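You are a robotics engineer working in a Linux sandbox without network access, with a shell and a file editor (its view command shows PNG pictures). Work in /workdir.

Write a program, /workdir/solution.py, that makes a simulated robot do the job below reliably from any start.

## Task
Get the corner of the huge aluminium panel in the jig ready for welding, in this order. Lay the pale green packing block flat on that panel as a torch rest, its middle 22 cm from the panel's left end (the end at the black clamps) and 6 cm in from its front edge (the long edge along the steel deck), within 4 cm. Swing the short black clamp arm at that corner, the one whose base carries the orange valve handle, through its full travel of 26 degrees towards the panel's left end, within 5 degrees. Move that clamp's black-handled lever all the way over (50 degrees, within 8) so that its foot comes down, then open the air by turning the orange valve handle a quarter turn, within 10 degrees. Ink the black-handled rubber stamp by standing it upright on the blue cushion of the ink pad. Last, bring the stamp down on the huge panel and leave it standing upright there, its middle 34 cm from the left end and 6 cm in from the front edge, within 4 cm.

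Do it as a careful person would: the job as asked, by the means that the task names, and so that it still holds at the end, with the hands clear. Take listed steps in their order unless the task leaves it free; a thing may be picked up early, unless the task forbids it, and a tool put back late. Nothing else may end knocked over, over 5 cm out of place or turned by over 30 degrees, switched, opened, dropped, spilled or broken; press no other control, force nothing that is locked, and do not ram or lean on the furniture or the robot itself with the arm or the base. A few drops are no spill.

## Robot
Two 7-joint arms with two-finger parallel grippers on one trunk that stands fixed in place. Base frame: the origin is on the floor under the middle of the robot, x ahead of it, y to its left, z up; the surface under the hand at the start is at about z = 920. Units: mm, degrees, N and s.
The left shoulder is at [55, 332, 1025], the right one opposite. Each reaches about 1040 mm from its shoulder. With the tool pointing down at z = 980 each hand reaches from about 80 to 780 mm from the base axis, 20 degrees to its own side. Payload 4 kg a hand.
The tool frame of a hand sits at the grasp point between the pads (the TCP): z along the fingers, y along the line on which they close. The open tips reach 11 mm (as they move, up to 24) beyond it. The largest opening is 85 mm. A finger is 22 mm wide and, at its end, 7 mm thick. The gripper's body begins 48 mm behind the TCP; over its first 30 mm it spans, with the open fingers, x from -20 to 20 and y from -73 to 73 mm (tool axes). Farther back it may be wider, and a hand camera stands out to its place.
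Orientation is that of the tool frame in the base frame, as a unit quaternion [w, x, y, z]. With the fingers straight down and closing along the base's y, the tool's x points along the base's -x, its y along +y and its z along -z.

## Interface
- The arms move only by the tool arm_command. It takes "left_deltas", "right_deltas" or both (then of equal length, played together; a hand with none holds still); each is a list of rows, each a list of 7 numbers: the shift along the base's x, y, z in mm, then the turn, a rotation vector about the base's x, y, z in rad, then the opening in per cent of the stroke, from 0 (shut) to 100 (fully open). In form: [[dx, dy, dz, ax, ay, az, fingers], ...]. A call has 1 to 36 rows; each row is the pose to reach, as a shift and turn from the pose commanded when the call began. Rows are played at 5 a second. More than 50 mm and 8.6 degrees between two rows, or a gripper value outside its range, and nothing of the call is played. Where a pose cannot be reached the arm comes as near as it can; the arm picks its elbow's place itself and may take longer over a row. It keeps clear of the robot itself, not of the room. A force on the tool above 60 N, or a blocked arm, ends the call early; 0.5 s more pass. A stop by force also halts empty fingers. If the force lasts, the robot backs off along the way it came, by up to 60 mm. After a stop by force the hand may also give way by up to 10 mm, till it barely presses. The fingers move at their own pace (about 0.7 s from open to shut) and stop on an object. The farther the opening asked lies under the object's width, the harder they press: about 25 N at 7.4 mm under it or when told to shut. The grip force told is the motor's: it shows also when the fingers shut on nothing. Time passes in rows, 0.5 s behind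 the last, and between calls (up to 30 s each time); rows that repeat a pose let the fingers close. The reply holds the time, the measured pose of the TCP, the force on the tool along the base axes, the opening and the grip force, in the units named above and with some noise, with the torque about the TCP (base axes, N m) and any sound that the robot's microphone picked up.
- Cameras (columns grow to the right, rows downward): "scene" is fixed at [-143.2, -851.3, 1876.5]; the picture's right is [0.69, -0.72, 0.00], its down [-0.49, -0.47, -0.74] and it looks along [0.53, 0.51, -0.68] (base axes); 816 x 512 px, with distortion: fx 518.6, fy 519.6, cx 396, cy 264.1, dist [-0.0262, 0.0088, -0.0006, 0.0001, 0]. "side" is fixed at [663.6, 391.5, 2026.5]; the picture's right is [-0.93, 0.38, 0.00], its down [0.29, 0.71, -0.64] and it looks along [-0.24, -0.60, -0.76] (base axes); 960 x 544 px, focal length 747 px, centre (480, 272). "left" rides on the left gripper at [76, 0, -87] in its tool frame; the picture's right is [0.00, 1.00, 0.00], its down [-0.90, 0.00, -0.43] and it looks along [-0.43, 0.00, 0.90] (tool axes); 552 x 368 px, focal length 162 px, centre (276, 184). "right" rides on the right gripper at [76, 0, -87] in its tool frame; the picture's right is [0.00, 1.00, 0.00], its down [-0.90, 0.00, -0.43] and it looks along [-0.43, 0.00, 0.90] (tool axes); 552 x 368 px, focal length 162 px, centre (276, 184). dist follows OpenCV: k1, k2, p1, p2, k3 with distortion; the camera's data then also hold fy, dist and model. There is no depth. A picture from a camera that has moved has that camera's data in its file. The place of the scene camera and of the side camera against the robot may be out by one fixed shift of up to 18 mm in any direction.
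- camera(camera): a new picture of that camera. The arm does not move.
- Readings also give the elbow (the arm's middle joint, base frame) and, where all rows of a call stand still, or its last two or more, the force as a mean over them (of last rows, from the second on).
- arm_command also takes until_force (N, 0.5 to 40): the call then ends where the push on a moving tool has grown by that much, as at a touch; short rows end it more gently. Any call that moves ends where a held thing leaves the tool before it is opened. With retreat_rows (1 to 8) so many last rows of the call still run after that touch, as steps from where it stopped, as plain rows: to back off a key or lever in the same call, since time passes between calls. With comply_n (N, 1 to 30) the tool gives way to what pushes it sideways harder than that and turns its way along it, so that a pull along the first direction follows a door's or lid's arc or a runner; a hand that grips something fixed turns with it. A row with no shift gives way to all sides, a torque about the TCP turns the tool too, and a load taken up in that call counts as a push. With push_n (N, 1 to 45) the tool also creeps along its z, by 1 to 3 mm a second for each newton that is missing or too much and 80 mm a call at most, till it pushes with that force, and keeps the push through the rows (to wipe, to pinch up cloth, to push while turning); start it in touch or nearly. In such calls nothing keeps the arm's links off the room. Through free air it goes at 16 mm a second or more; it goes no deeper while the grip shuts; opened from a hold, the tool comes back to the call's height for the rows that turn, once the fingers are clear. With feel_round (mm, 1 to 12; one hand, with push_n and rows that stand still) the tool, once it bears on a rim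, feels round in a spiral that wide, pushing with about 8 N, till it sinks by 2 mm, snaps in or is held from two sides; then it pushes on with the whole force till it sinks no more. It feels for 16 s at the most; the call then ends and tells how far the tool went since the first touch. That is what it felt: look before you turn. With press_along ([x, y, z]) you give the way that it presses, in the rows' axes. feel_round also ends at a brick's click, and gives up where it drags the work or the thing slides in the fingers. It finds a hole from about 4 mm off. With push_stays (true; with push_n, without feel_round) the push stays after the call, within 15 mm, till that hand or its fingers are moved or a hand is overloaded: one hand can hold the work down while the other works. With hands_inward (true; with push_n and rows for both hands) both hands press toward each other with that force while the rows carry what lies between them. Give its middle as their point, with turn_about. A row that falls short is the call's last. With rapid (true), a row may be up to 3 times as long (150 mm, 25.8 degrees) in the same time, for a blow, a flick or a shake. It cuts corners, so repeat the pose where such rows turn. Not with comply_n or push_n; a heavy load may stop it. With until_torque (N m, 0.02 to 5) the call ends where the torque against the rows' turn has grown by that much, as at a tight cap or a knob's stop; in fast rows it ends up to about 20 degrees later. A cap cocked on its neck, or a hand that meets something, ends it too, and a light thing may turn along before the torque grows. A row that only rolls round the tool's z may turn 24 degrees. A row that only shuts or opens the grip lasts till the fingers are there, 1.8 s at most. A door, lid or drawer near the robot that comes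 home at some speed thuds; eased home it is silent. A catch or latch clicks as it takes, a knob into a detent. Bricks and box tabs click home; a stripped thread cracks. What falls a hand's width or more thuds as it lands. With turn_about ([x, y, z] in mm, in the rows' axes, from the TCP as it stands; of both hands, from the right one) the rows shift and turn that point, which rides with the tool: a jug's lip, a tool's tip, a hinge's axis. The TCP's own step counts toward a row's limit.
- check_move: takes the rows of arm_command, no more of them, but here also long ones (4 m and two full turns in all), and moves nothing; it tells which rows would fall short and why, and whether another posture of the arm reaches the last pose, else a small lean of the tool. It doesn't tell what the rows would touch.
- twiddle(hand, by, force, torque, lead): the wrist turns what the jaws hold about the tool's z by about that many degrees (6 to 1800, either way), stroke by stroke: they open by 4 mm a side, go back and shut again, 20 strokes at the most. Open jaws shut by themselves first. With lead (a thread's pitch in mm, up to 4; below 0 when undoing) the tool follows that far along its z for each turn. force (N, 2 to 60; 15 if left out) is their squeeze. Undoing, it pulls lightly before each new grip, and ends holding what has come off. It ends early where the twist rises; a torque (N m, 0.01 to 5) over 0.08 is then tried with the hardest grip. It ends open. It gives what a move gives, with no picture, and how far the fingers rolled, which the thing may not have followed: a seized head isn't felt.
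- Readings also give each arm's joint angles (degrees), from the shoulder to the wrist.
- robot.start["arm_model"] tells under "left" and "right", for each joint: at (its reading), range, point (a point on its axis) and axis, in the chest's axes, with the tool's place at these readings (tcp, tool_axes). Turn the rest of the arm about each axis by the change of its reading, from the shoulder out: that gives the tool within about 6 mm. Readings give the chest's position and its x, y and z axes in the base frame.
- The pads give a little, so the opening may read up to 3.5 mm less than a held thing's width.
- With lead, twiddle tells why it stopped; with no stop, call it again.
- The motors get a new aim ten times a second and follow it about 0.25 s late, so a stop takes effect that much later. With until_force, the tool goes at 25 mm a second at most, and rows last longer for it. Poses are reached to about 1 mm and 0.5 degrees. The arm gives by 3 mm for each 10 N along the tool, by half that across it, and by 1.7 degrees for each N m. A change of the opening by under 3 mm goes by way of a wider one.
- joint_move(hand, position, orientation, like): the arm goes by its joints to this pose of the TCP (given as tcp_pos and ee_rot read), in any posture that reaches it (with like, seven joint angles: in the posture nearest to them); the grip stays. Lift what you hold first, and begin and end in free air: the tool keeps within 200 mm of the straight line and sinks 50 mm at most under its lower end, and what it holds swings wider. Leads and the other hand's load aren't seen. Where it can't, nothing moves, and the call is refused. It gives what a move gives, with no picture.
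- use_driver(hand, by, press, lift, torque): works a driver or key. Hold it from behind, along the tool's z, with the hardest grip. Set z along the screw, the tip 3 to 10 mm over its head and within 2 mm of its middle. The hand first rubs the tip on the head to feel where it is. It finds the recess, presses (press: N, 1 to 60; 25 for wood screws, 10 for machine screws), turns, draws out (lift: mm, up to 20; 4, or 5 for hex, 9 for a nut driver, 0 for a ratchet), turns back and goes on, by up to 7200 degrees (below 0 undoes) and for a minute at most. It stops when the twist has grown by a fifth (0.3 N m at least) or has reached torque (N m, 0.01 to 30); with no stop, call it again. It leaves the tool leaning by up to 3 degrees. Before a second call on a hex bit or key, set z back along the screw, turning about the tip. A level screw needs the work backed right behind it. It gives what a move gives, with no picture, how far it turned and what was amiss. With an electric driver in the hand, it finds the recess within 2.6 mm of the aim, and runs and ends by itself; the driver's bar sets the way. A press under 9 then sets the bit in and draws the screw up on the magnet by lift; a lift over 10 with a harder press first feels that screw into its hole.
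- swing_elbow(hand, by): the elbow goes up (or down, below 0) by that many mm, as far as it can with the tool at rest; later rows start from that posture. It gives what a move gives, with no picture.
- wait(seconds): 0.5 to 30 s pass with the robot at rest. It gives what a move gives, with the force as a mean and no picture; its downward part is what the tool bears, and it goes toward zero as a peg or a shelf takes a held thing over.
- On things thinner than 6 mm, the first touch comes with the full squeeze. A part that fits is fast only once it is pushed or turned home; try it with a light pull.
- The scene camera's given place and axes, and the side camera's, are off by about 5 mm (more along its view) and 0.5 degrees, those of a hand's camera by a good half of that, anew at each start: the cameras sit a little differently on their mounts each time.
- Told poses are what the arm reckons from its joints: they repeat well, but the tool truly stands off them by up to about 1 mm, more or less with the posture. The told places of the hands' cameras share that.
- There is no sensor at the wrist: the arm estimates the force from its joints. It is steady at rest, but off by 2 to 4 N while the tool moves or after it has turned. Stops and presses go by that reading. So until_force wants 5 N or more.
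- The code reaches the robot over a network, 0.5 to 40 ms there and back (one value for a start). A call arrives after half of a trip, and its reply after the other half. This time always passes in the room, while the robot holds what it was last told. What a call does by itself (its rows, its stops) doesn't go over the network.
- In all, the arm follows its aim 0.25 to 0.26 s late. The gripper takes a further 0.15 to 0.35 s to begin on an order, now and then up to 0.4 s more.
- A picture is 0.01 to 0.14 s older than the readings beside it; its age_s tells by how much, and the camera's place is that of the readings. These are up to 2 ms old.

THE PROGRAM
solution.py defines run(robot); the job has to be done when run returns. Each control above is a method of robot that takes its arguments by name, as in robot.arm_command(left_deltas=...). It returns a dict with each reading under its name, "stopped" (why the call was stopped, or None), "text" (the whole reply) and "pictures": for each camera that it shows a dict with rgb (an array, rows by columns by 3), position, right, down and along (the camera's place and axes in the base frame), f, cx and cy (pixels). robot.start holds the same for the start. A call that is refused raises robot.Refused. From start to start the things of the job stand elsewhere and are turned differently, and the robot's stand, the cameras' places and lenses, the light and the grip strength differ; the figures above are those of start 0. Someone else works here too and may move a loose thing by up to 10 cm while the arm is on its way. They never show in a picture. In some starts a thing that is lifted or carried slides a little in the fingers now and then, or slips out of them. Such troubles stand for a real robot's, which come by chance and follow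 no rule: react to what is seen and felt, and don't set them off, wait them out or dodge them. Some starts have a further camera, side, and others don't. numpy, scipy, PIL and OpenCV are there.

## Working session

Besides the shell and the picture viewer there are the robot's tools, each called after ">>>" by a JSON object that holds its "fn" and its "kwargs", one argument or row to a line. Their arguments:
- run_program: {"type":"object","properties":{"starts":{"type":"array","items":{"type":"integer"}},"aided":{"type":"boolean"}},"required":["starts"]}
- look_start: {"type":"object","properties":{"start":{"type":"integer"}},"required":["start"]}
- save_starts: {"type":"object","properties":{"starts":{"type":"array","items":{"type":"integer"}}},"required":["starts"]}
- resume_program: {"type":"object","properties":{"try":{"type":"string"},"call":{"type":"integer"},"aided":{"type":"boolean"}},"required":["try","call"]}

Start 0 reads:
clock: 0.0
left_tcp_pos: [373.4, 335.5, 1129.3]
left_ee_rot: [0.0, 0.0, 1.0, 0.0]
left_wrist_force: [0.0, 0.0, 0.0]
left_ft_torque: [0.0, 0.0, 0.0]
left_finger_gap: 85.2
left_gripper_force: 0.0
left_joint angles: [-68.5, 28.3, -104.4, 89.9, 27.6, 96.9, 145.8]
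left_elbow: [118.9, 515.9, 1397.8]
right_tcp_pos: [373.4, -334.9, 1129.1]
right_ee_rot: [0.0, -0.001, 1.0, 0.001]
right_wrist_force: [0.0, 0.0, 0.0]
right_ft_torque: [0.0, 0.0, 0.0]
right_finger_gap: 85.2
right_gripper_force: 0.1
right_joint angles: [80.8, -7.4, 74.2, 93.0, 7.1, 89.1, 173.2]
right_elbow: [62.0, -379.0, 1442.9]
chest position: [0.0, -0.0, 1024.8]
chest axes: [[1.0, 0.0, 0.0], [0.0, 1.0, 0.0], [0.0, 0.0, 1.0]]
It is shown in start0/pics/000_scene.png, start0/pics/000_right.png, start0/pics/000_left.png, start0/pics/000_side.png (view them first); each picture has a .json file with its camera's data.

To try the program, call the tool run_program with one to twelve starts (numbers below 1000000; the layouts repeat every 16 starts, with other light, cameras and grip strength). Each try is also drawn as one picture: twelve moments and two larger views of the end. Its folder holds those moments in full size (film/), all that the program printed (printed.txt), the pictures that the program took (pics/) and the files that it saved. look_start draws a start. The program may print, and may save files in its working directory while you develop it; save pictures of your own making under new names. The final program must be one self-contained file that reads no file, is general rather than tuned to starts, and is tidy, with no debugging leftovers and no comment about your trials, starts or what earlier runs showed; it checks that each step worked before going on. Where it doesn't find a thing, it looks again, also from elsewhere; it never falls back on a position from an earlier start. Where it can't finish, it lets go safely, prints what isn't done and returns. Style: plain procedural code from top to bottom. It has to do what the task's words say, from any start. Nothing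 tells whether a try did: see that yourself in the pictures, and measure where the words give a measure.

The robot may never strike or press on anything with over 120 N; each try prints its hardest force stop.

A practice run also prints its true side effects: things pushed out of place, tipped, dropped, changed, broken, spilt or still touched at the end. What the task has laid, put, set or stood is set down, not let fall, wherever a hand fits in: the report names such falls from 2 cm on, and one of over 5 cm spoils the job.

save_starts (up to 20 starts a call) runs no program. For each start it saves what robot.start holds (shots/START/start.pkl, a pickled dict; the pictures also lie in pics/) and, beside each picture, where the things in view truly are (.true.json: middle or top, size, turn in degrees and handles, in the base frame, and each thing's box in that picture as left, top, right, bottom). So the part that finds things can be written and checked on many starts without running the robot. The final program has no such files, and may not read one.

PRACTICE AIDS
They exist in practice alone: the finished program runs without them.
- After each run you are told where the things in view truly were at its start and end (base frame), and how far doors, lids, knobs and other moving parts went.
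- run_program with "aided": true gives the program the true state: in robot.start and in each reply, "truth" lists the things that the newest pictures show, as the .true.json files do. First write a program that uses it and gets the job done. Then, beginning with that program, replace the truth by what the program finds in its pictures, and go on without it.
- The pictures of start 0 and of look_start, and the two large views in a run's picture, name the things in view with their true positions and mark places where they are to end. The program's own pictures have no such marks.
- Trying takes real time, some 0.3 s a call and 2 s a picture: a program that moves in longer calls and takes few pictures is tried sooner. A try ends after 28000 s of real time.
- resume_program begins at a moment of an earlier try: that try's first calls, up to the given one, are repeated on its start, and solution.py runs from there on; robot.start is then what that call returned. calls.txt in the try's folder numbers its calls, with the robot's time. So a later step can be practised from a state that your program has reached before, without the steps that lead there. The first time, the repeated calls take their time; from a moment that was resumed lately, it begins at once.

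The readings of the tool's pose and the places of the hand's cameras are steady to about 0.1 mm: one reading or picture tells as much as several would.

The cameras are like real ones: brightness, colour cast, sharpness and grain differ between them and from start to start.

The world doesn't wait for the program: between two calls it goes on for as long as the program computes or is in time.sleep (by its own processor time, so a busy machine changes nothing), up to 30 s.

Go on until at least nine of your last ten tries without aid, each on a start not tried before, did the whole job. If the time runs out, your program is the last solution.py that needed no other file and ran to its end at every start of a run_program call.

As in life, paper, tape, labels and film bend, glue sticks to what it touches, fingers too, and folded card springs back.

```bash
cd /workdir && ls -laR . | head -50 && cat start0/pics/*.json; nproc; free -g; python3 -c "import cv2,scipy,numpy;print(cv2.__version__,scipy.__version__,numpy.__version__)"
```

```text
.:
total 16
drwxr-xr-x  4 agent agent 4096 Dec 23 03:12 .
drwxr-xr-x 22 root  root  4096 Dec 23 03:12 ..
drwxr-xr-x  2 agent agent 4096 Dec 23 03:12 pics
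drwxr-xr-x  3 agent agent 4096 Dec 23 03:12 start0

./pics:
total 8
drwxr-xr-x 2 agent agent 4096 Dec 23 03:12 .
drwxr-xr-x 4 agent agent 4096 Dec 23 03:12 ..

./start0:
total 12
drwxr-xr-x 3 agent agent 4096 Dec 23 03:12 .
drwxr-xr-x 4 agent agent 4096 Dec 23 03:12 ..
drwxr-xr-x 2 agent agent 4096 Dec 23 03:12 pics

./start0/pics:
total 1860
drwxr-xr-x 2 agent agent   4096 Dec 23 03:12 .
drwxr-xr-x 3 agent agent   4096 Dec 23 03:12 ..
-rw-r--r-- 1 agent agent    191 Jan  1  1970 000_left.json
-rw-r--r-- 1 agent agent 285719 Jan  1  1970 000_left.png
-rw-r--r-- 1 agent agent    193 Jan  1  1970 000_right.json
-rw-r--r-- 1 agent agent 282835 Jan  1  1970 000_right.png
-rw-r--r-- 1 agent agent    276 Jan  1  1970 000_scene.json
-rw-r--r-- 1 agent agent 589334 Jan  1  1970 000_scene.png
-rw-r--r-- 1 agent agent    196 Jan  1  1970 000_side.json
-rw-r--r-- 1 agent agent 713709 Jan  1  1970 000_side.png
{"position": [297.0, 335.2, 1216.8], "right": [-0.0006, 1.0, 0.0009], "down": [0.902, 0.0002, 0.4316], "along": [0.4316, 0.0012, -0.902], "f": 162.4, "cx": 276.0, "cy": 184.0, "age_s": 0.129}{"position": [296.9, -335.2, 1215.5], "right": [-0.0015, 1.0, 0.002], "down": [0.9023, 0.0005, 0.4311], "along": [0.4311, 0.0024, -0.9023], "f": 162.4, "cx": 276.0, "cy": 184.0, "age_s": 0.118}{"position": [-143.2, -851.3, 1876.5], "right": [0.6937, -0.7203, 0.0], "down": [-0.4883, -0.4703, -0.7351], "along": [0.5295, 0.5099, -0.678], "f": 518.6, "cx": 396.0, "cy": 264.1, "fy": 519.6, "dist": [-0.0262, 0.0088, -0.0006, 0.0001, 0], "model": "radial", "age_s": 0.127}{"position": [663.6, 391.5, 2026.5], "right": [-0.9261, 0.3773, 0.0], "down": [0.2884, 0.7078, -0.6449], "along": [-0.2433, -0.5973, -0.7643], "f": 747.3, "cx": 480.0, "cy": 272.0, "age_s": 0.099}2
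               total        used        free      shared  buff/cache   available
Mem:               3           0           3           0           0           3
Swap:              0           0           0
4.12.0 1.16.1 2.3.5
```

View /workdir/start0/pics/000_scene.png

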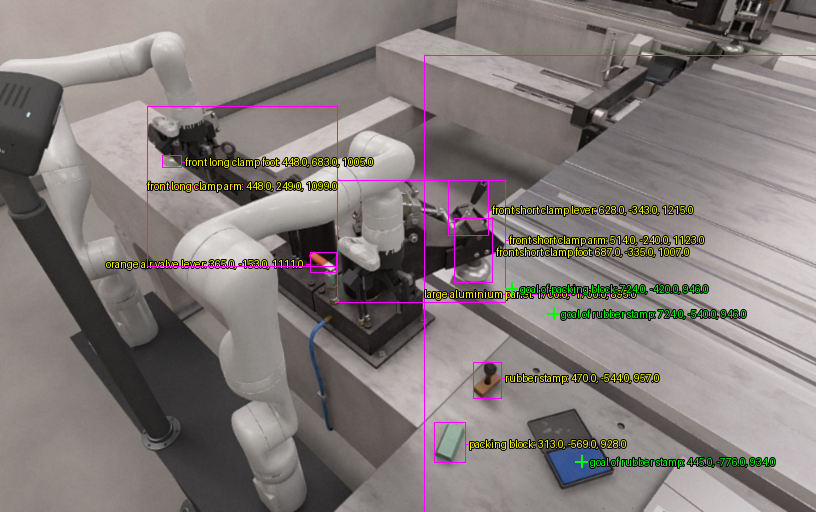

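View /workdir/start0/pics/000_right.png

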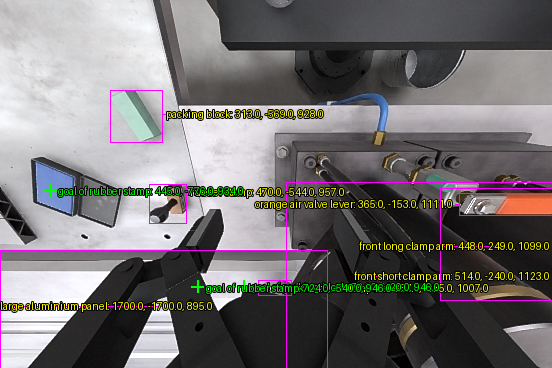

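View /workdir/start0/pics/000_left.png

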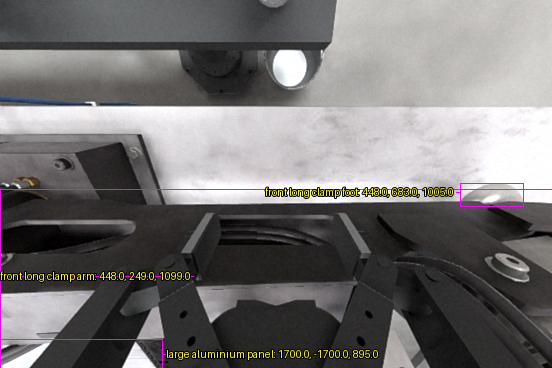

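View /workdir/start0/pics/000_side.png

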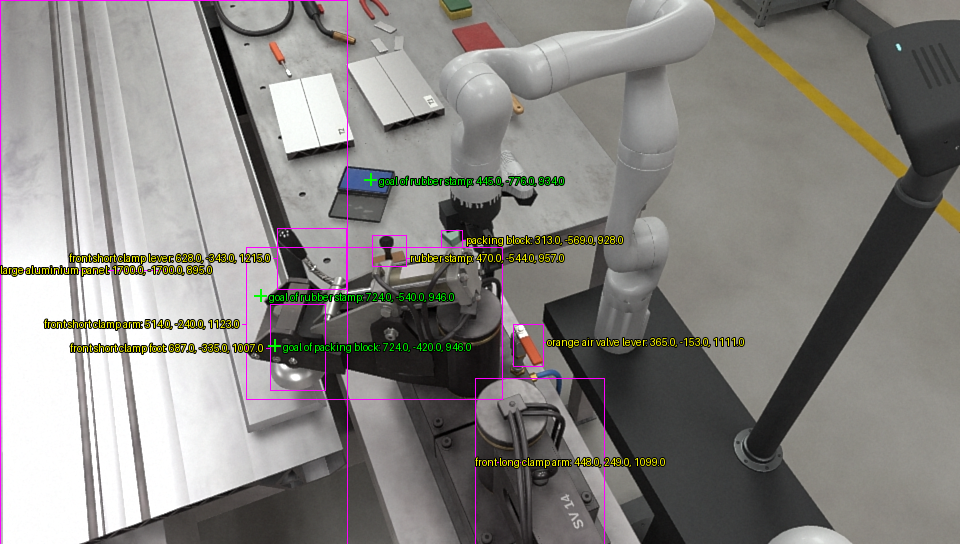

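>>> {"fn": "save_starts", "kwargs": {
  "starts": [0,1,2,3,4,5,6,7,8,9,10,11,12,13,14,15]
}}

```text
shots/0: start.pkl, pics/000_scene.true.json, pics/000_right.true.json, pics/000_left.true.json, pics/000_side.true.json
shots/1: start.pkl, pics/000_scene.true.json, pics/000_right.true.json, pics/000_left.true.json, pics/000_side.true.json
shots/2: start.pkl, pics/000_scene.true.json, pics/000_right.true.json, pics/000_left.true.json, pics/000_side.true.json
shots/3: start.pkl, pics/000_scene.true.json, pics/000_right.true.json, pics/000_left.true.json, pics/000_side.true.json
shots/4: start.pkl, pics/000_scene.true.json, pics/000_right.true.json, pics/000_left.true.json, pics/000_side.true.json
shots/5: start.pkl, pics/000_scene.true.json, pics/000_right.true.json, pics/000_left.true.json, pics/000_side.true.json
shots/6: start.pkl, pics/000_scene.true.json, pics/000_right.true.json, pics/000_left.true.json, pics/000_side.true.json
shots/7: start.pkl, pics/000_scene.true.json, pics/000_right.true.json, pics/000_left.true.json, pics/000_side.true.json
shots/8: start.pkl, pics/000_scene.true.json, pics/000_right.true.json, pics/000_left.true.json, pics/000_side.true.json
shots/9: start.pkl, pics/000_scene.true.json, pics/000_right.true.json, pics/000_left.true.json, pics/000_side.true.json
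shots/10: start.pkl, pics/000_scene.true.json, pics/000_right.true.json, pics/000_left.true.json, pics/000_side.true.json
shots/11: start.pkl, pics/000_scene.true.json, pics/000_right.true.json, pics/000_left.true.json, pics/000_side.true.json
shots/12: start.pkl, pics/000_scene.true.json, pics/000_right.true.json, pics/000_left.true.json, pics/000_side.true.json
shots/13: start.pkl, pics/000_scene.true.json, pics/000_right.true.json, pics/000_left.true.json, pics/000_side.true.json
shots/14: start.pkl, pics/000_scene.true.json, pics/000_right.true.json, pics/000_left.true.json, pics/000_side.true.json
shots/15: start.pkl, pics/000_scene.true.json, pics/000_right.true.json, pics/000_left.true.json, pics/000_side.true.json
```

```bash
cd /workdir && ls shots/0 shots/0/pics; for f in shots/0/pics/*.true.json; do echo $f; cat $f; echo; done; python3 -c "
import pickle
d=pickle.load(open('shots/0/start.pkl','rb'))
for k,v in d.items():
    if k!='pictures': print(k,':',v)
for k,v in d['pictures'].items(): print(k,{a:(b if a!='rgb' else b.shape) for a,b in v.items()})
"
```

```text
shots/0:
pics
start.pkl

shots/0/pics:
000_left.json
000_left.png
000_left.true.json
000_right.json
000_right.png
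000_right.true.json
000_scene.json
000_scene.png
000_scene.true.json
000_side.json
000_side.png
000_side.true.json
shots/0/pics/000_left.true.json
{"time_s": 0.0, "things": [{"name": "packing block", "centre": [313.0, -569.0, 928.0], "size": [72.0, 40.0, 16.0], "yaw": -161.0, "tilt": 0, "foot_top_z": [920.0, 936.0]}, {"name": "large aluminium panel", "centre": [1700.0, -1700.0, 895.0], "size": [3000.0, 2072.0, 95.0], "yaw": -90.0, "tilt": 0, "foot_top_z": [848.0, 943.0], "box": [0, 339, 162, 368]}, {"name": "front short clamp arm", "centre": [514.0, -240.0, 1123.0], "handles": [[668.0, -325.0, 1126.0]], "moves": "turns", "axis": [0.0, 0.0, 1.0], "pivot": [439.0, -200.0, 1086.0], "now": -26.0, "shut_open": [0.0, -26.0]}, {"name": "front short clamp lever", "centre": [628.0, -343.0, 1215.0], "handles": [[645.0, -353.0, 1251.0]], "moves": "turns", "axis": [0.48, 0.88, 0.0], "pivot": [597.0, -327.0, 1163.0], "now": 0.0, "shut_open": [0.0, 50.0]}, {"name": "orange air valve lever", "centre": [365.0, -153.0, 1111.0], "handles": [[365.0, -141.0, 1112.0]], "moves": "turns", "axis": [0.0, 0.0, 1.0], "pivot": [365.0, -181.0, 1112.0], "now": 0.0, "shut_open": [0.0, 90.0]}, {"name": "rubber stamp", "centre": [470.0, -544.0, 957.0], "size": [62.0, 28.0, 75.0], "yaw": 176.0, "tilt": 0, "foot_top_z": [920.0, 995.0], "handles": [[470.0, -544.0, 980.0]]}, {"name": "ink pad", "top": [445.0, -776.0, 934.0], "size": [96.0, 58.0], "yaw": -31.0}, {"name": "front long clamp arm", "centre": [448.0, 249.0, 1099.0], "handles": [[448.0, 662.0, 1126.0]], "moves": "turns", "axis": [0.0, 0.0, 1.0], "pivot": [448.0, -32.0, 1086.0], "now": 0.0, "shut_open": [0.0, -55.0], "box": [0, 189, 552, 368]}, {"name": "front short clamp foot", "centre": [687.0, -335.0, 1007.0], "moves": "slides", "axis": [0.0, 0.0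, -1.0], "now": 0.0, "shut_open": [0.0, 44.0]}, {"name": "front long clamp foot", "centre": [448.0, 683.0, 1005.0], "moves": "slides", "axis": [0.0, 0.0, -1.0], "now": 0.0, "shut_open": [0.0, 44.0], "box": [460, 183, 523, 206]}]}
shots/0/pics/000_right.true.json
{"time_s": 0.0, "things": [{"name": "packing block", "centre": [313.0, -569.0, 928.0], "size": [72.0, 40.0, 16.0], "yaw": -161.0, "tilt": 0, "foot_top_z": [920.0, 936.0], "box": [110, 90, 162, 142]}, {"name": "large aluminium panel", "centre": [1700.0, -1700.0, 895.0], "size": [3000.0, 2072.0, 95.0], "yaw": -90.0, "tilt": 0, "foot_top_z": [848.0, 943.0], "box": [0, 250, 327, 368]}, {"name": "front short clamp arm", "centre": [514.0, -240.0, 1123.0], "handles": [[668.0, -325.0, 1126.0]], "moves": "turns", "axis": [0.0, 0.0, 1.0], "pivot": [439.0, -200.0, 1086.0], "now": -26.0, "shut_open": [0.0, -26.0], "box": [286, 182, 552, 368]}, {"name": "front short clamp lever", "centre": [628.0, -343.0, 1215.0], "handles": [[645.0, -353.0, 1251.0]], "moves": "turns", "axis": [0.48, 0.88, 0.0], "pivot": [597.0, -327.0, 1163.0], "now": 0.0, "shut_open": [0.0, 50.0]}, {"name": "orange air valve lever", "centre": [365.0, -153.0, 1111.0], "handles": [[365.0, -141.0, 1112.0]], "moves": "turns", "axis": [0.0, 0.0, 1.0], "pivot": [365.0, -181.0, 1112.0], "now": 0.0, "shut_open": [0.0, 90.0], "box": [459, 193, 552, 215]}, {"name": "rubber stamp", "centre": [470.0, -544.0, 957.0], "size": [62.0, 28.0, 75.0], "yaw": 176.0, "tilt": 0, "foot_top_z": [920.0, 995.0], "handles": [[470.0, -544.0, 980.0]], "box": [149, 184, 186, 223]}, {"name": "ink pad", "top": [445.0, -776.0, 934.0], "size": [96.0, 58.0], "yaw": -31.0}, {"name": "front long clamp arm", "centre": [448.0, 249.0, 1099.0], "handles": [[448.0, 662.0, 1126.0]], "moves": "turns",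 "axis": [0.0, 0.0, 1.0], "pivot": [448.0, -32.0, 1086.0], "now": 0.0, "shut_open": [0.0, -55.0], "box": [440, 188, 552, 300]}, {"name": "front short clamp foot", "centre": [687.0, -335.0, 1007.0], "moves": "slides", "axis": [0.0, 0.0, -1.0], "now": 0.0, "shut_open": [0.0, 44.0], "box": [258, 280, 291, 295]}, {"name": "front long clamp foot", "centre": [448.0, 683.0, 1005.0], "moves": "slides", "axis": [0.0, 0.0, -1.0], "now": 0.0, "shut_open": [0.0, 44.0]}]}
shots/0/pics/000_scene.true.json
{"time_s": 0.0, "things": [{"name": "packing block", "centre": [313.0, -569.0, 928.0], "size": [72.0, 40.0, 16.0], "yaw": -161.0, "tilt": 0, "foot_top_z": [920.0, 936.0], "box": [434, 422, 465, 462]}, {"name": "large aluminium panel", "centre": [1700.0, -1700.0, 895.0], "size": [3000.0, 2072.0, 95.0], "yaw": -90.0, "tilt": 0, "foot_top_z": [848.0, 943.0], "box": [424, 55, 819, 531]}, {"name": "front short clamp arm", "centre": [514.0, -240.0, 1123.0], "handles": [[668.0, -325.0, 1126.0]], "moves": "turns", "axis": [0.0, 0.0, 1.0], "pivot": [439.0, -200.0, 1086.0], "now": -26.0, "shut_open": [0.0, -26.0], "box": [337, 180, 505, 302]}, {"name": "front short clamp lever", "centre": [628.0, -343.0, 1215.0], "handles": [[645.0, -353.0, 1251.0]], "moves": "turns", "axis": [0.48, 0.88, 0.0], "pivot": [597.0, -327.0, 1163.0], "now": 0.0, "shut_open": [0.0, 50.0], "box": [448, 180, 488, 235]}, {"name": "orange air valve lever", "centre": [365.0, -153.0, 1111.0], "handles": [[365.0, -141.0, 1112.0]], "moves": "turns", "axis": [0.0, 0.0, 1.0], "pivot": [365.0, -181.0, 1112.0], "now": 0.0, "shut_open": [0.0, 90.0], "box": [310, 252, 336, 272]}, {"name": "rubber stamp", "centre": [470.0, -544.0, 957.0], "size": [62.0, 28.0, 75.0], "yaw": 176.0, "tilt": 0, "foot_top_z": [920.0, 995.0], "handles":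 [[470.0, -544.0, 980.0]], "box": [473, 362, 501, 398]}, {"name": "ink pad", "top": [445.0, -776.0, 934.0], "size": [96.0, 58.0], "yaw": -31.0}, {"name": "front long clamp arm", "centre": [448.0, 249.0, 1099.0], "handles": [[448.0, 662.0, 1126.0]], "moves": "turns", "axis": [0.0, 0.0, 1.0], "pivot": [448.0, -32.0, 1086.0], "now": 0.0, "shut_open": [0.0, -55.0], "box": [147, 106, 337, 266]}, {"name": "front short clamp foot", "centre": [687.0, -335.0, 1007.0], "moves": "slides", "axis": [0.0, 0.0, -1.0], "now": 0.0, "shut_open": [0.0, 44.0], "box": [454, 218, 492, 282]}, {"name": "front long clamp foot", "centre": [448.0, 683.0, 1005.0], "moves": "slides", "axis": [0.0, 0.0, -1.0], "now": 0.0, "shut_open": [0.0, 44.0], "box": [162, 155, 181, 167]}]}
shots/0/pics/000_side.true.json
{"time_s": 0.0, "things": [{"name": "packing block", "centre": [313.0, -569.0, 928.0], "size": [72.0, 40.0, 16.0], "yaw": -161.0, "tilt": 0, "foot_top_z": [920.0, 936.0], "box": [441, 230, 462, 247]}, {"name": "large aluminium panel", "centre": [1700.0, -1700.0, 895.0], "size": [3000.0, 2072.0, 95.0], "yaw": -90.0, "tilt": 0, "foot_top_z": [848.0, 943.0], "box": [0, 0, 347, 544]}, {"name": "front short clamp arm", "centre": [514.0, -240.0, 1123.0], "handles": [[668.0, -325.0, 1126.0]], "moves": "turns", "axis": [0.0, 0.0, 1.0], "pivot": [439.0, -200.0, 1086.0], "now": -26.0, "shut_open": [0.0, -26.0], "box": [246, 247, 502, 399]}, {"name": "front short clamp lever", "centre": [628.0, -343.0, 1215.0], "handles": [[645.0, -353.0, 1251.0]], "moves": "turns", "axis": [0.48, 0.88, 0.0], "pivot": [597.0, -327.0, 1163.0], "now": 0.0, "shut_open": [0.0, 50.0], "box": [277, 228, 346, 289]}, {"name": "orange air valve lever", "centre": [365.0, -153.0, 1111.0], "handles": [[365.0, -141.0, 1112.0]], "moves":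 "turns", "axis": [0.0, 0.0, 1.0], "pivot": [365.0, -181.0, 1112.0], "now": 0.0, "shut_open": [0.0, 90.0], "box": [513, 324, 543, 366]}, {"name": "rubber stamp", "centre": [470.0, -544.0, 957.0], "size": [62.0, 28.0, 75.0], "yaw": 176.0, "tilt": 0, "foot_top_z": [920.0, 995.0], "handles": [[470.0, -544.0, 980.0]], "box": [372, 235, 406, 266]}, {"name": "ink pad", "top": [445.0, -776.0, 934.0], "size": [96.0, 58.0], "yaw": -31.0}, {"name": "front long clamp arm", "centre": [448.0, 249.0, 1099.0], "handles": [[448.0, 662.0, 1126.0]], "moves": "turns", "axis": [0.0, 0.0, 1.0], "pivot": [448.0, -32.0, 1086.0], "now": 0.0, "shut_open": [0.0, -55.0], "box": [475, 378, 604, 544]}, {"name": "front short clamp foot", "centre": [687.0, -335.0, 1007.0], "moves": "slides", "axis": [0.0, 0.0, -1.0], "now": 0.0, "shut_open": [0.0, 44.0], "box": [270, 304, 325, 390]}, {"name": "front long clamp foot", "centre": [448.0, 683.0, 1005.0], "moves": "slides", "axis": [0.0, 0.0, -1.0], "now": 0.0, "shut_open": [0.0, 44.0]}]}
stopped : None
text : clock: 0.0
left_tcp_pos: [373.4, 335.5, 1129.3]
left_ee_rot: [0.0, 0.0, 1.0, 0.0]
left_wrist_force: [0.0, 0.0, 0.0]
left_ft_torque: [0.0, 0.0, 0.0]
left_finger_gap: 85.2
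left_gripper_force: 0.0
left_joint angles: [-68.5, 28.3, -104.4, 89.9, 27.6, 96.9, 145.8]
left_elbow: [118.9, 515.9, 1397.8]
right_tcp_pos: [373.4, -334.9, 1129.1]
right_ee_rot: [0.0, -0.001, 1.0, 0.001]
right_wrist_force: [0.0, 0.0, 0.0]
right_ft_torque: [0.0, 0.0, 0.0]
right_finger_gap: 85.2
right_gripper_force: 0.1
right_joint angles: [80.8, -7.4, 74.2, 93.0, 7.1, 89.1, 173.2]
right_elbow: [62.0, -379.0, 1442.9]
chest position: [0.0, -0.0, 1024.8]
chest axes: [[1.0, 0.0, 0.0], [0.0, 1.0, 0.0], [0.0, 0.0, 1.0]]
clock : 0.0
left_tcp_pos : [373.4, 335.5, 1129.3]
left_ee_rot : [0.0, 0.0, 1.0, 0.0]
left_wrist_force : [0.0, 0.0, 0.0]
left_ft_torque : [0.0, 0.0, 0.0]
left_finger_gap : 85.2
left_gripper_force : 0.0
left_joint angles : [-68.5, 28.3, -104.4, 89.9, 27.6, 96.9, 145.8]
left_elbow : [118.9, 515.9, 1397.8]
right_tcp_pos : [373.4, -334.9, 1129.1]
right_ee_rot : [0.0, -0.001, 1.0, 0.001]
right_wrist_force : [0.0, 0.0, 0.0]
right_ft_torque : [0.0, 0.0, 0.0]
right_finger_gap : 85.2
right_gripper_force : 0.1
right_joint angles : [80.8, -7.4, 74.2, 93.0, 7.1, 89.1, 173.2]
right_elbow : [62.0, -379.0, 1442.9]
chest position : [0.0, -0.0, 1024.8]
chest axes : [[1.0, 0.0, 0.0], [0.0, 1.0, 0.0], [0.0, 0.0, 1.0]]
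arm_model : {'left': {'at': [-68.48, 28.33, -104.39, 89.86, 27.57, 96.9, 145.82], 'range': [[-175.0, 175.0], [-126.0, 126.0], [-175.0, 175.0], [2.0, 145.0], [-175.0, 175.0], [-117.0, 117.0], [-175.0, 175.0]], 'point': [[60.0, 330.0, -128.4], [55.0, 332.0, 0.0], [85.7, 427.2, 185.2], [118.8, 515.6, 373.3], [286.6, 394.8, 401.3], [373.4, 335.6, 414.0], [373.3, 335.4, 246.5]], 'axis': [[0.0, 0.0, -1.0], [-0.9303, 0.3668, 0.0], [0.1741, 0.4414, 0.8802], [0.544, 0.702, -0.4596], [0.8213, -0.5578, 0.1201], [0.5618, 0.8272, -0.0002], [-0.0001, -0.0002, -1.0]], 'slides': [False, False, False, False, False, False, False], 'tcp': [373.3, 335.4, 104.5], 'tool_axes': [[-1.0, 0.0, 0.0001], [0.0, 1.0, -0.0002], [-0.0001, -0.0002, -1.0]]}, 'right': {'at': [80.79, -7.42, 74.19, 92.96, 7.09, 89.1, 173.21], 'range': [[-175.0, 175.0], [-126.0, 126.0], [-175.0, 175.0], [2.0, 145.0], [-175.0, 175.0], [-117.0, 117.0], [-175.0, 175.0]], 'point': [[60.0, -330.0, -128.4], [65.3, -330.9, 0.0], [67.3, -358.7, 208.6], [62.2, -379.2, 418.0], [268.3, -348.1, 415.5], [373.5, -335.3, 413.8], [373.4, -335.0, 246.3]], 'axis': [[0.0, 0.0, 1.0], [-0.9871, 0.1601, 0.0], [0.0207, 0.1275, -0.9916], [-0.1163, 0.9854, 0.1243], [-0.9927, -0.1192, 0.0161], [-0.1192, 0.9929, 0.001], [0.0005, -0.0009, 1.0]], 'slides': [False, False, False, False, False, False, False], 'tcp': [373.3, -334.9, 104.3], 'tool_axes': [[-1.0, -0.001, 0.0005], [-0.001, 1.0, 0.0009], [-0.0005, 0.0009, -1.0]]}}
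scene {'position': array([-143.2, -851.3, 1876.5]), 'right': array([ 0.6937, -0.7203,  0.    ]), 'down': array([-0.4883, -0.4703, -0.7351]), 'along': array([ 0.5295,  0.5099, -0.678 ]), 'f': 518.6, 'cx': 396.0, 'cy': 264.1, 'fy': 519.6, 'dist': array([-0.0262,  0.0088, -0.0006,  0.0001,  0.    ]), 'model': 'radial', 'age_s': 0.127, 'rgb': (512, 816, 3)}
right {'position': array([ 296.9, -335.2, 1215.5]), 'right': array([-0.0015,  1.    ,  0.002 ]), 'down': array([9.023e-01, 5.000e-04, 4.311e-01]), 'along': array([ 0.4311,  0.0024, -0.9023]), 'f': 162.4, 'cx': 276.0, 'cy': 184.0, 'age_s': 0.118, 'rgb': (368, 552, 3)}
left {'position': array([ 297. ,  335.2, 1216.8]), 'right': array([-6.e-04,  1.e+00,  9.e-04]), 'down': array([9.020e-01, 2.000e-04, 4.316e-01]), 'along': array([ 0.4316,  0.0012, -0.902 ]), 'f': 162.4, 'cx': 276.0, 'cy': 184.0, 'age_s': 0.129, 'rgb': (368, 552, 3)}
side {'position': array([ 663.6,  391.5, 2026.5]), 'right': array([-0.9261,  0.3773,  0.    ]), 'down': array([ 0.2884,  0.7078, -0.6449]), 'along': array([-0.2433, -0.5973, -0.7643]), 'f': 747.3, 'cx': 480.0, 'cy': 272.0, 'age_s': 0.099, 'rgb': (544, 960, 3)}
```

```bash
cd /workdir && mkdir -p dev && cat > dev/summ.py <<'E'
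import pickle,json,sys,glob,numpy as np
ss=[int(a) for a in sys.argv[1:]] or range(16)
for s in ss:
    d=pickle.load(open(f'shots/{s}/start.pkl','rb'))
    t={x['name']:x for x in json.load(open(f'shots/{s}/pics/000_scene.true.json'))['things']}
    print('==',s,list(d['pictures']),d['right_tcp_pos'],d['left_tcp_pos'],d['chest position'],d['right_joint angles'])
    for k,v in d['pictures'].items(): print('   ',k,v['position'],v['along'],v['f'],v['rgb'].shape, v.get('dist'))
    for k,v in t.items():
        print('   ',k,{a:b for a,b in v.items() if a in('centre','top','size','yaw','pivot','handles','now','axis','foot_top_z')})
E
python3 dev/summ.py 1 2 3 4 5
```

```text
== 1 ['scene', 'right', 'left', 'side'] [373.8, -334.5, 1129.5] [172.7, 653.5, 1129.6] [0.0, 0.1, 1024.8] [-109.6, -22.0, -76.3, 89.8, -21.5, 95.2, -147.5]
    scene [1058.3 1190.  1930.6] [-0.5698 -0.4388 -0.6948] 554.8 (512, 816, 3) [-0.0262  0.0088 -0.0006  0.0001  0.    ]
    right [ 297.4 -334.5 1215.7] [ 0.4302  0.0021 -0.9027] 162.4 (368, 552, 3) None
    left [  96.3  653.3 1217. ] [ 0.43    0.0012 -0.9028] 162.4 (368, 552, 3) None
    side [1389.   882.9 2331.3] [-0.6313 -0.2225 -0.743 ] 747.3 (544, 960, 3) None
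    packing block {'centre': [505.0, 1041.0, 928.0], 'size': [72.0, 40.0, 16.0], 'yaw': -61.0, 'foot_top_z': [920.0, 936.0]}
    large aluminium panel {'centre': [-850.0, 2150.0, 895.0], 'size': [3000.0, 2072.0, 95.0], 'yaw': 90.0, 'foot_top_z': [848.0, 943.0]}
    front short clamp arm {'centre': [336.0, 690.0, 1123.0], 'handles': [[182.0, 775.0, 1126.0]], 'axis': [0.0, 0.0, 1.0], 'pivot': [411.0, 650.0, 1086.0], 'now': -26.0}
    front short clamp lever {'centre': [222.0, 793.0, 1215.0], 'handles': [[205.0, 803.0, 1251.0]], 'axis': [-0.48, -0.88, 0.0], 'pivot': [253.0, 777.0, 1163.0], 'now': 0.0}
    orange air valve lever {'centre': [485.0, 603.0, 1111.0], 'handles': [[485.0, 591.0, 1112.0]], 'axis': [0.0, 0.0, 1.0], 'pivot': [485.0, 631.0, 1112.0], 'now': 0.0}
    rubber stamp {'centre': [358.0, 1092.0, 957.0], 'size': [62.0, 28.0, 75.0], 'yaw': -67.0, 'foot_top_z': [920.0, 995.0], 'handles': [[358.0, 1092.0, 980.0]]}
    ink pad {'top': [393.0, 1225.0, 934.0], 'size': [96.0, 58.0], 'yaw': -54.0}
    front long clamp foot {'centre': [402.0, -233.0, 1005.0], 'axis': [0.0, 0.0, -1.0], 'now': 0.0}
    front short clamp foot {'centre': [163.0, 785.0, 1007.0], 'axis': [0.0, 0.0, -1.0], 'now': 0.0}
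    front long clamp lever {'centre': [366.0, -138.0, 1233.0], 'handles': [[366.0, -125.0, 1292.0]], 'axis': [1.0, 0.0, 0.0], 'pivot': [366.0, -150.0, 1145.0], 'now': 0.0}
== 2 ['scene', 'right', 'left', 'side'] [169.4, -662.4, 1129.8] [498.9, 335.6, 1129.9] [0.0, 0.1, 1024.8] [-58.7, 4.6, 14.7, 86.4, -1.1, 89.1, -106.6]
    scene [1358.8  412.7 1910.4] [-0.7104 -0.4211 -0.564 ] 682.9 (512, 816, 3) [-0.0262  0.0088 -0.0006  0.0001  0.    ]
    right [  94.1 -662.6 1214.8] [ 4.307e-01  5.000e-04 -9.025e-01] 162.4 (368, 552, 3) None
    left [ 422.8  335.8 1217.8] [ 4.321e-01  9.000e-04 -9.018e-01] 162.4 (368, 552, 3) None
    side [ 576.8  786.7 2136.3] [-0.1958 -0.7394 -0.6441] 747.3 (544, 960, 3) None
    packing block {'centre': [210.0, -573.0, 928.0], 'size': [72.0, 40.0, 16.0], 'yaw': -146.0, 'foot_top_z': [920.0, 936.0]}
    large aluminium panel {'centre': [1600.0, -1700.0, 895.0], 'size': [3000.0, 2072.0, 95.0], 'yaw': -90.0, 'foot_top_z': [848.0, 943.0]}
    front short clamp arm {'centre': [414.0, -240.0, 1123.0], 'handles': [[568.0, -325.0, 1126.0]], 'axis': [0.0, 0.0, 1.0], 'pivot': [339.0, -200.0, 1086.0], 'now': -26.0}
    front short clamp lever {'centre': [528.0, -343.0, 1215.0], 'handles': [[545.0, -353.0, 1251.0]], 'axis': [0.48, 0.88, 0.0], 'pivot': [497.0, -327.0, 1163.0], 'now': 0.0}
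    orange air valve lever {'centre': [265.0, -153.0, 1111.0], 'handles': [[265.0, -141.0, 1112.0]], 'axis': [0.0, 0.0, 1.0], 'pivot': [265.0, -181.0, 1112.0], 'now': 0.0}
    rubber stamp {'centre': [396.0, -596.0, 957.0], 'size': [62.0, 28.0, 75.0], 'yaw': -29.0, 'foot_top_z': [920.0, 995.0], 'handles': [[396.0, -596.0, 980.0]]}
    ink pad {'centre': [373.0, -734.0, 928.0], 'size': [110.0, 144.0, 16.0], 'yaw': -127.0, 'foot_top_z': [920.0, 936.0]}
    front long clamp arm {'centre': [348.0, 249.0, 1099.0], 'handles': [[348.0, 662.0, 1126.0]], 'axis': [0.0, 0.0, 1.0], 'pivot': [348.0, -32.0, 1086.0], 'now': 0.0}
    front long clamp lever {'centre': [384.0, 588.0, 1233.0], 'handles': [[384.0, 575.0, 1292.0]], 'axis': [-1.0, 0.0, 0.0], 'pivot': [384.0, 600.0, 1145.0], 'now': 0.0}
    front long clamp foot {'centre': [348.0, 683.0, 1005.0], 'axis': [0.0, 0.0, -1.0], 'now': 0.0}
    wire brush {'centre': [-41.0, -968.0, 940.0], 'size': [266.0, 30.0, 40.0], 'yaw': -90.0, 'foot_top_z': [920.0, 960.0], 'handles': [[-41.0, -892.0, 953.0]]}
    aluminium test panel {'centre': [190.0, -1060.0, 931.0], 'size': [260.0, 150.0, 22.0], 'yaw': -87.0, 'foot_top_z': [920.0, 942.0]}
== 3 ['scene', 'right', 'left', 'side'] [168.7, -662.6, 1129.3] [499.0, 335.2, 1129.5] [-0.0, 0.1, 1024.7] [-54.6, 4.6, 19.4, 86.6, -1.5, 89.1, -105.9]
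    scene [1102.   187.7 1825.5] [-0.6814 -0.3236 -0.6564] 678.9 (512, 816, 3) [-0.0262  0.0088 -0.0006  0.0001  0.    ]
    right [  92.3 -662.8 1215.6] [ 0.4295  0.0011 -0.9031] 162.4 (368, 552, 3) None
    left [ 422.5  335.3 1216.9] [ 4.309e-01  2.000e-04 -9.024e-01] 162.4 (368, 552, 3) None
    side [-179.2 -959.8 1853.5] [ 0.4398  0.575  -0.6898] 508.6 (544, 960, 3) None
    packing block {'centre': [226.0, -631.0, 928.0], 'size': [72.0, 40.0, 16.0], 'yaw': 73.0, 'foot_top_z': [920.0, 936.0]}
    large aluminium panel {'centre': [1600.0, -1700.0, 895.0], 'size': [3000.0, 2072.0, 95.0], 'yaw': -90.0, 'foot_top_z': [848.0, 943.0]}
    front short clamp arm {'centre': [414.0, -240.0, 1123.0], 'handles': [[568.0, -325.0, 1126.0]], 'axis': [0.0, 0.0, 1.0], 'pivot': [339.0, -200.0, 1086.0], 'now': -26.0}
    front short clamp lever {'centre': [528.0, -343.0, 1215.0], 'handles': [[545.0, -353.0, 1251.0]], 'axis': [0.48, 0.88, 0.0], 'pivot': [497.0, -327.0, 1163.0], 'now': 0.0}
    orange air valve lever {'centre': [265.0, -153.0, 1111.0], 'handles': [[265.0, -141.0, 1112.0]], 'axis': [0.0, 0.0, 1.0], 'pivot': [265.0, -181.0, 1112.0], 'now': 0.0}
    rubber stamp {'centre': [373.0, -579.0, 957.0], 'size': [62.0, 28.0, 75.0], 'yaw': -168.0, 'foot_top_z': [920.0, 995.0], 'handles': [[373.0, -579.0, 980.0]]}
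    ink pad {'centre': [328.0, -794.0, 928.0], 'size': [110.0, 144.0, 16.0], 'yaw': -61.0, 'foot_top_z': [920.0, 936.0]}
    front long clamp arm {'centre': [348.0, 249.0, 1099.0], 'handles': [[348.0, 662.0, 1126.0]], 'axis': [0.0, 0.0, 1.0], 'pivot': [348.0, -32.0, 1086.0], 'now': 0.0}
    front long clamp foot {'centre': [348.0, 683.0, 1005.0], 'axis': [0.0, 0.0, -1.0], 'now': 0.0}
    aluminium test panel {'centre': [190.0, -1060.0, 931.0], 'size': [260.0, 150.0, 22.0], 'yaw': -87.0, 'foot_top_z': [920.0, 942.0]}
== 4 ['scene', 'right', 'left', 'side'] [166.4, -654.2, 1129.5] [498.9, 335.7, 1129.5] [-0.1, -0.1, 1024.9] [-95.5, 4.8, -25.9, 86.7, 2.0, 89.0, -110.2]
    scene [ 502.3  543.2 1895.9] [-0.1969 -0.7357 -0.6481] 682.9 (512, 816, 3) [-0.0262  0.0088 -0.0006  0.0001  0.    ]
    right [  89.9 -654.6 1215.7] [ 4.296e-01  4.000e-04 -9.031e-01] 162.4 (368, 552, 3) None
    left [ 422.7  335.2 1216.8] [ 4.288e-01  2.000e-04 -9.034e-01] 162.4 (368, 552, 3) None
    side [1000.1  200.4 1893.8] [-0.5787 -0.3277 -0.7468] 747.3 (544, 960, 3) None
    packing block {'centre': [240.0, -574.0, 928.0], 'size': [72.0, 40.0, 16.0], 'yaw': 8.0, 'foot_top_z': [920.0, 936.0]}
    large aluminium panel {'centre': [1600.0, -1650.0, 895.0], 'size': [3000.0, 2072.0, 95.0], 'yaw': -90.0, 'foot_top_z': [848.0, 943.0]}
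    front short clamp arm {'centre': [414.0, -190.0, 1123.0], 'handles': [[568.0, -275.0, 1126.0]], 'axis': [0.0, 0.0, 1.0], 'pivot': [339.0, -150.0, 1086.0], 'now': -26.0}
    front short clamp lever {'centre': [528.0, -293.0, 1215.0], 'handles': [[545.0, -303.0, 1251.0]], 'axis': [0.48, 0.88, 0.0], 'pivot': [497.0, -277.0, 1163.0], 'now': 0.0}
    orange air valve lever {'centre': [265.0, -103.0, 1111.0], 'handles': [[265.0, -91.0, 1112.0]], 'axis': [0.0, 0.0, 1.0], 'pivot': [265.0, -131.0, 1112.0], 'now': 0.0}
    rubber stamp {'centre': [372.0, -532.0, 957.0], 'size': [62.0, 28.0, 75.0], 'yaw': -176.0, 'foot_top_z': [920.0, 995.0], 'handles': [[372.0, -532.0, 980.0]]}
    ink pad {'centre': [373.0, -748.0, 928.0], 'size': [110.0, 144.0, 16.0], 'yaw': -111.0, 'foot_top_z': [920.0, 936.0]}
    front long clamp arm {'centre': [348.0, 299.0, 1099.0], 'handles': [[348.0, 712.0, 1126.0]], 'axis': [0.0, 0.0, 1.0], 'pivot': [348.0, 18.0, 1086.0], 'now': 0.0}
    wire brush {'centre': [-41.0, -872.0, 940.0], 'size': [266.0, 30.0, 40.0], 'yaw': -90.0, 'foot_top_z': [920.0, 960.0], 'handles': [[-41.0, -796.0, 953.0]]}
    aluminium test panel {'centre': [190.0, -1010.0, 931.0], 'size': [260.0, 150.0, 22.0], 'yaw': -87.0, 'foot_top_z': [920.0, 942.0]}
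== 5 ['scene', 'right', 'left', 'side'] [163.5, -655.5, 1129.3] [498.8, 335.4, 1129.7] [0.0, 0.1, 1024.9] [-96.9, 4.9, -26.9, 86.6, 2.2, 88.9, -110.0]
    scene [-494.  -426.8 2263.9] [ 0.6253  0.1582 -0.7642] 682.9 (512, 816, 3) [-0.0262  0.0088 -0.0006  0.0001  0.    ]
    right [  87.2 -655.4 1215.8] [ 4.313e-01  1.000e-04 -9.022e-01] 162.4 (368, 552, 3) None
    left [ 422.4  335.3 1217. ] [ 0.4319  0.0013 -0.9019] 162.4 (368, 552, 3) None
    side [ 571.2 -996.3 1876.3] [-0.1578  0.619  -0.7694] 519.6 (544, 960, 3) None
    packing block {'centre': [305.0, -575.0, 928.0], 'size': [72.0, 40.0, 16.0], 'yaw': -77.0, 'foot_top_z': [920.0, 936.0]}
    large aluminium panel {'centre': [1650.0, -1700.0, 895.0], 'size': [3000.0, 2072.0, 95.0], 'yaw': -90.0, 'foot_top_z': [848.0, 943.0]}
    front short clamp arm {'centre': [464.0, -240.0, 1123.0], 'handles': [[618.0, -325.0, 1126.0]], 'axis': [0.0, 0.0, 1.0], 'pivot': [389.0, -200.0, 1086.0], 'now': -26.0}
    front short clamp lever {'centre': [578.0, -343.0, 1215.0], 'handles': [[595.0, -353.0, 1251.0]], 'axis': [0.48, 0.88, 0.0], 'pivot': [547.0, -327.0, 1163.0], 'now': 0.0}
    orange air valve lever {'centre': [315.0, -153.0, 1111.0], 'handles': [[315.0, -141.0, 1112.0]], 'axis': [0.0, 0.0, 1.0], 'pivot': [315.0, -181.0, 1112.0], 'now': 0.0}
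    rubber stamp {'centre': [399.0, -566.0, 957.0], 'size': [62.0, 28.0, 75.0], 'yaw': -159.0, 'foot_top_z': [920.0, 995.0], 'handles': [[399.0, -566.0, 980.0]]}
    ink pad {'centre': [256.0, -771.0, 928.0], 'size': [110.0, 144.0, 16.0], 'yaw': -171.0, 'foot_top_z': [920.0, 936.0]}
    front long clamp arm {'centre': [398.0, 249.0, 1099.0], 'handles': [[398.0, 662.0, 1126.0]], 'axis': [0.0, 0.0, 1.0], 'pivot': [398.0, -32.0, 1086.0], 'now': 0.0}
    front long clamp lever {'centre': [434.0, 588.0, 1233.0], 'handles': [[434.0, 575.0, 1292.0]], 'axis': [-1.0, 0.0, 0.0], 'pivot': [434.0, 600.0, 1145.0], 'now': 0.0}
    front long clamp foot {'centre': [398.0, 683.0, 1005.0], 'axis': [0.0, 0.0, -1.0], 'now': 0.0}
    wire brush {'centre': [9.0, -984.0, 940.0], 'size': [266.0, 30.0, 40.0], 'yaw': -90.0, 'foot_top_z': [920.0, 960.0], 'handles': [[9.0, -908.0, 953.0]]}
```

```bash
cd /workdir && cat > dev/mont.py <<'E'
import cv2,sys,numpy as np
cam=sys.argv[1]; ss=[int(a) for a in sys.argv[3:]]
ims=[]
for s in ss:
    im=cv2.imread(f'shots/{s}/pics/000_{cam}.png')
    if im is None: im=np.zeros((100,100,3),np.uint8)
    im=cv2.resize(im,(640,400),interpolation=cv2.INTER_AREA)
    cv2.putText(im,str(s),(5,25),0,0.9,(0,255,255),2); ims.append(im)
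while len(ims)%3: ims.append(ims[0]*0)
cv2.imwrite(sys.argv[2],np.vstack([np.hstack(ims[i:i+3]) for i in range(0,len(ims),3)]))
E
python3 dev/mont.py scene dev/m1.png 0 1 2 3 4 5 6 7 8; python3 dev/mont.py scene dev/m2.png 9 10 11 12 13 14 15;  python3 dev/mont.py right dev/m3.png 0 1 2 3 4 5 6 7 8
```

```text
(no output)
```

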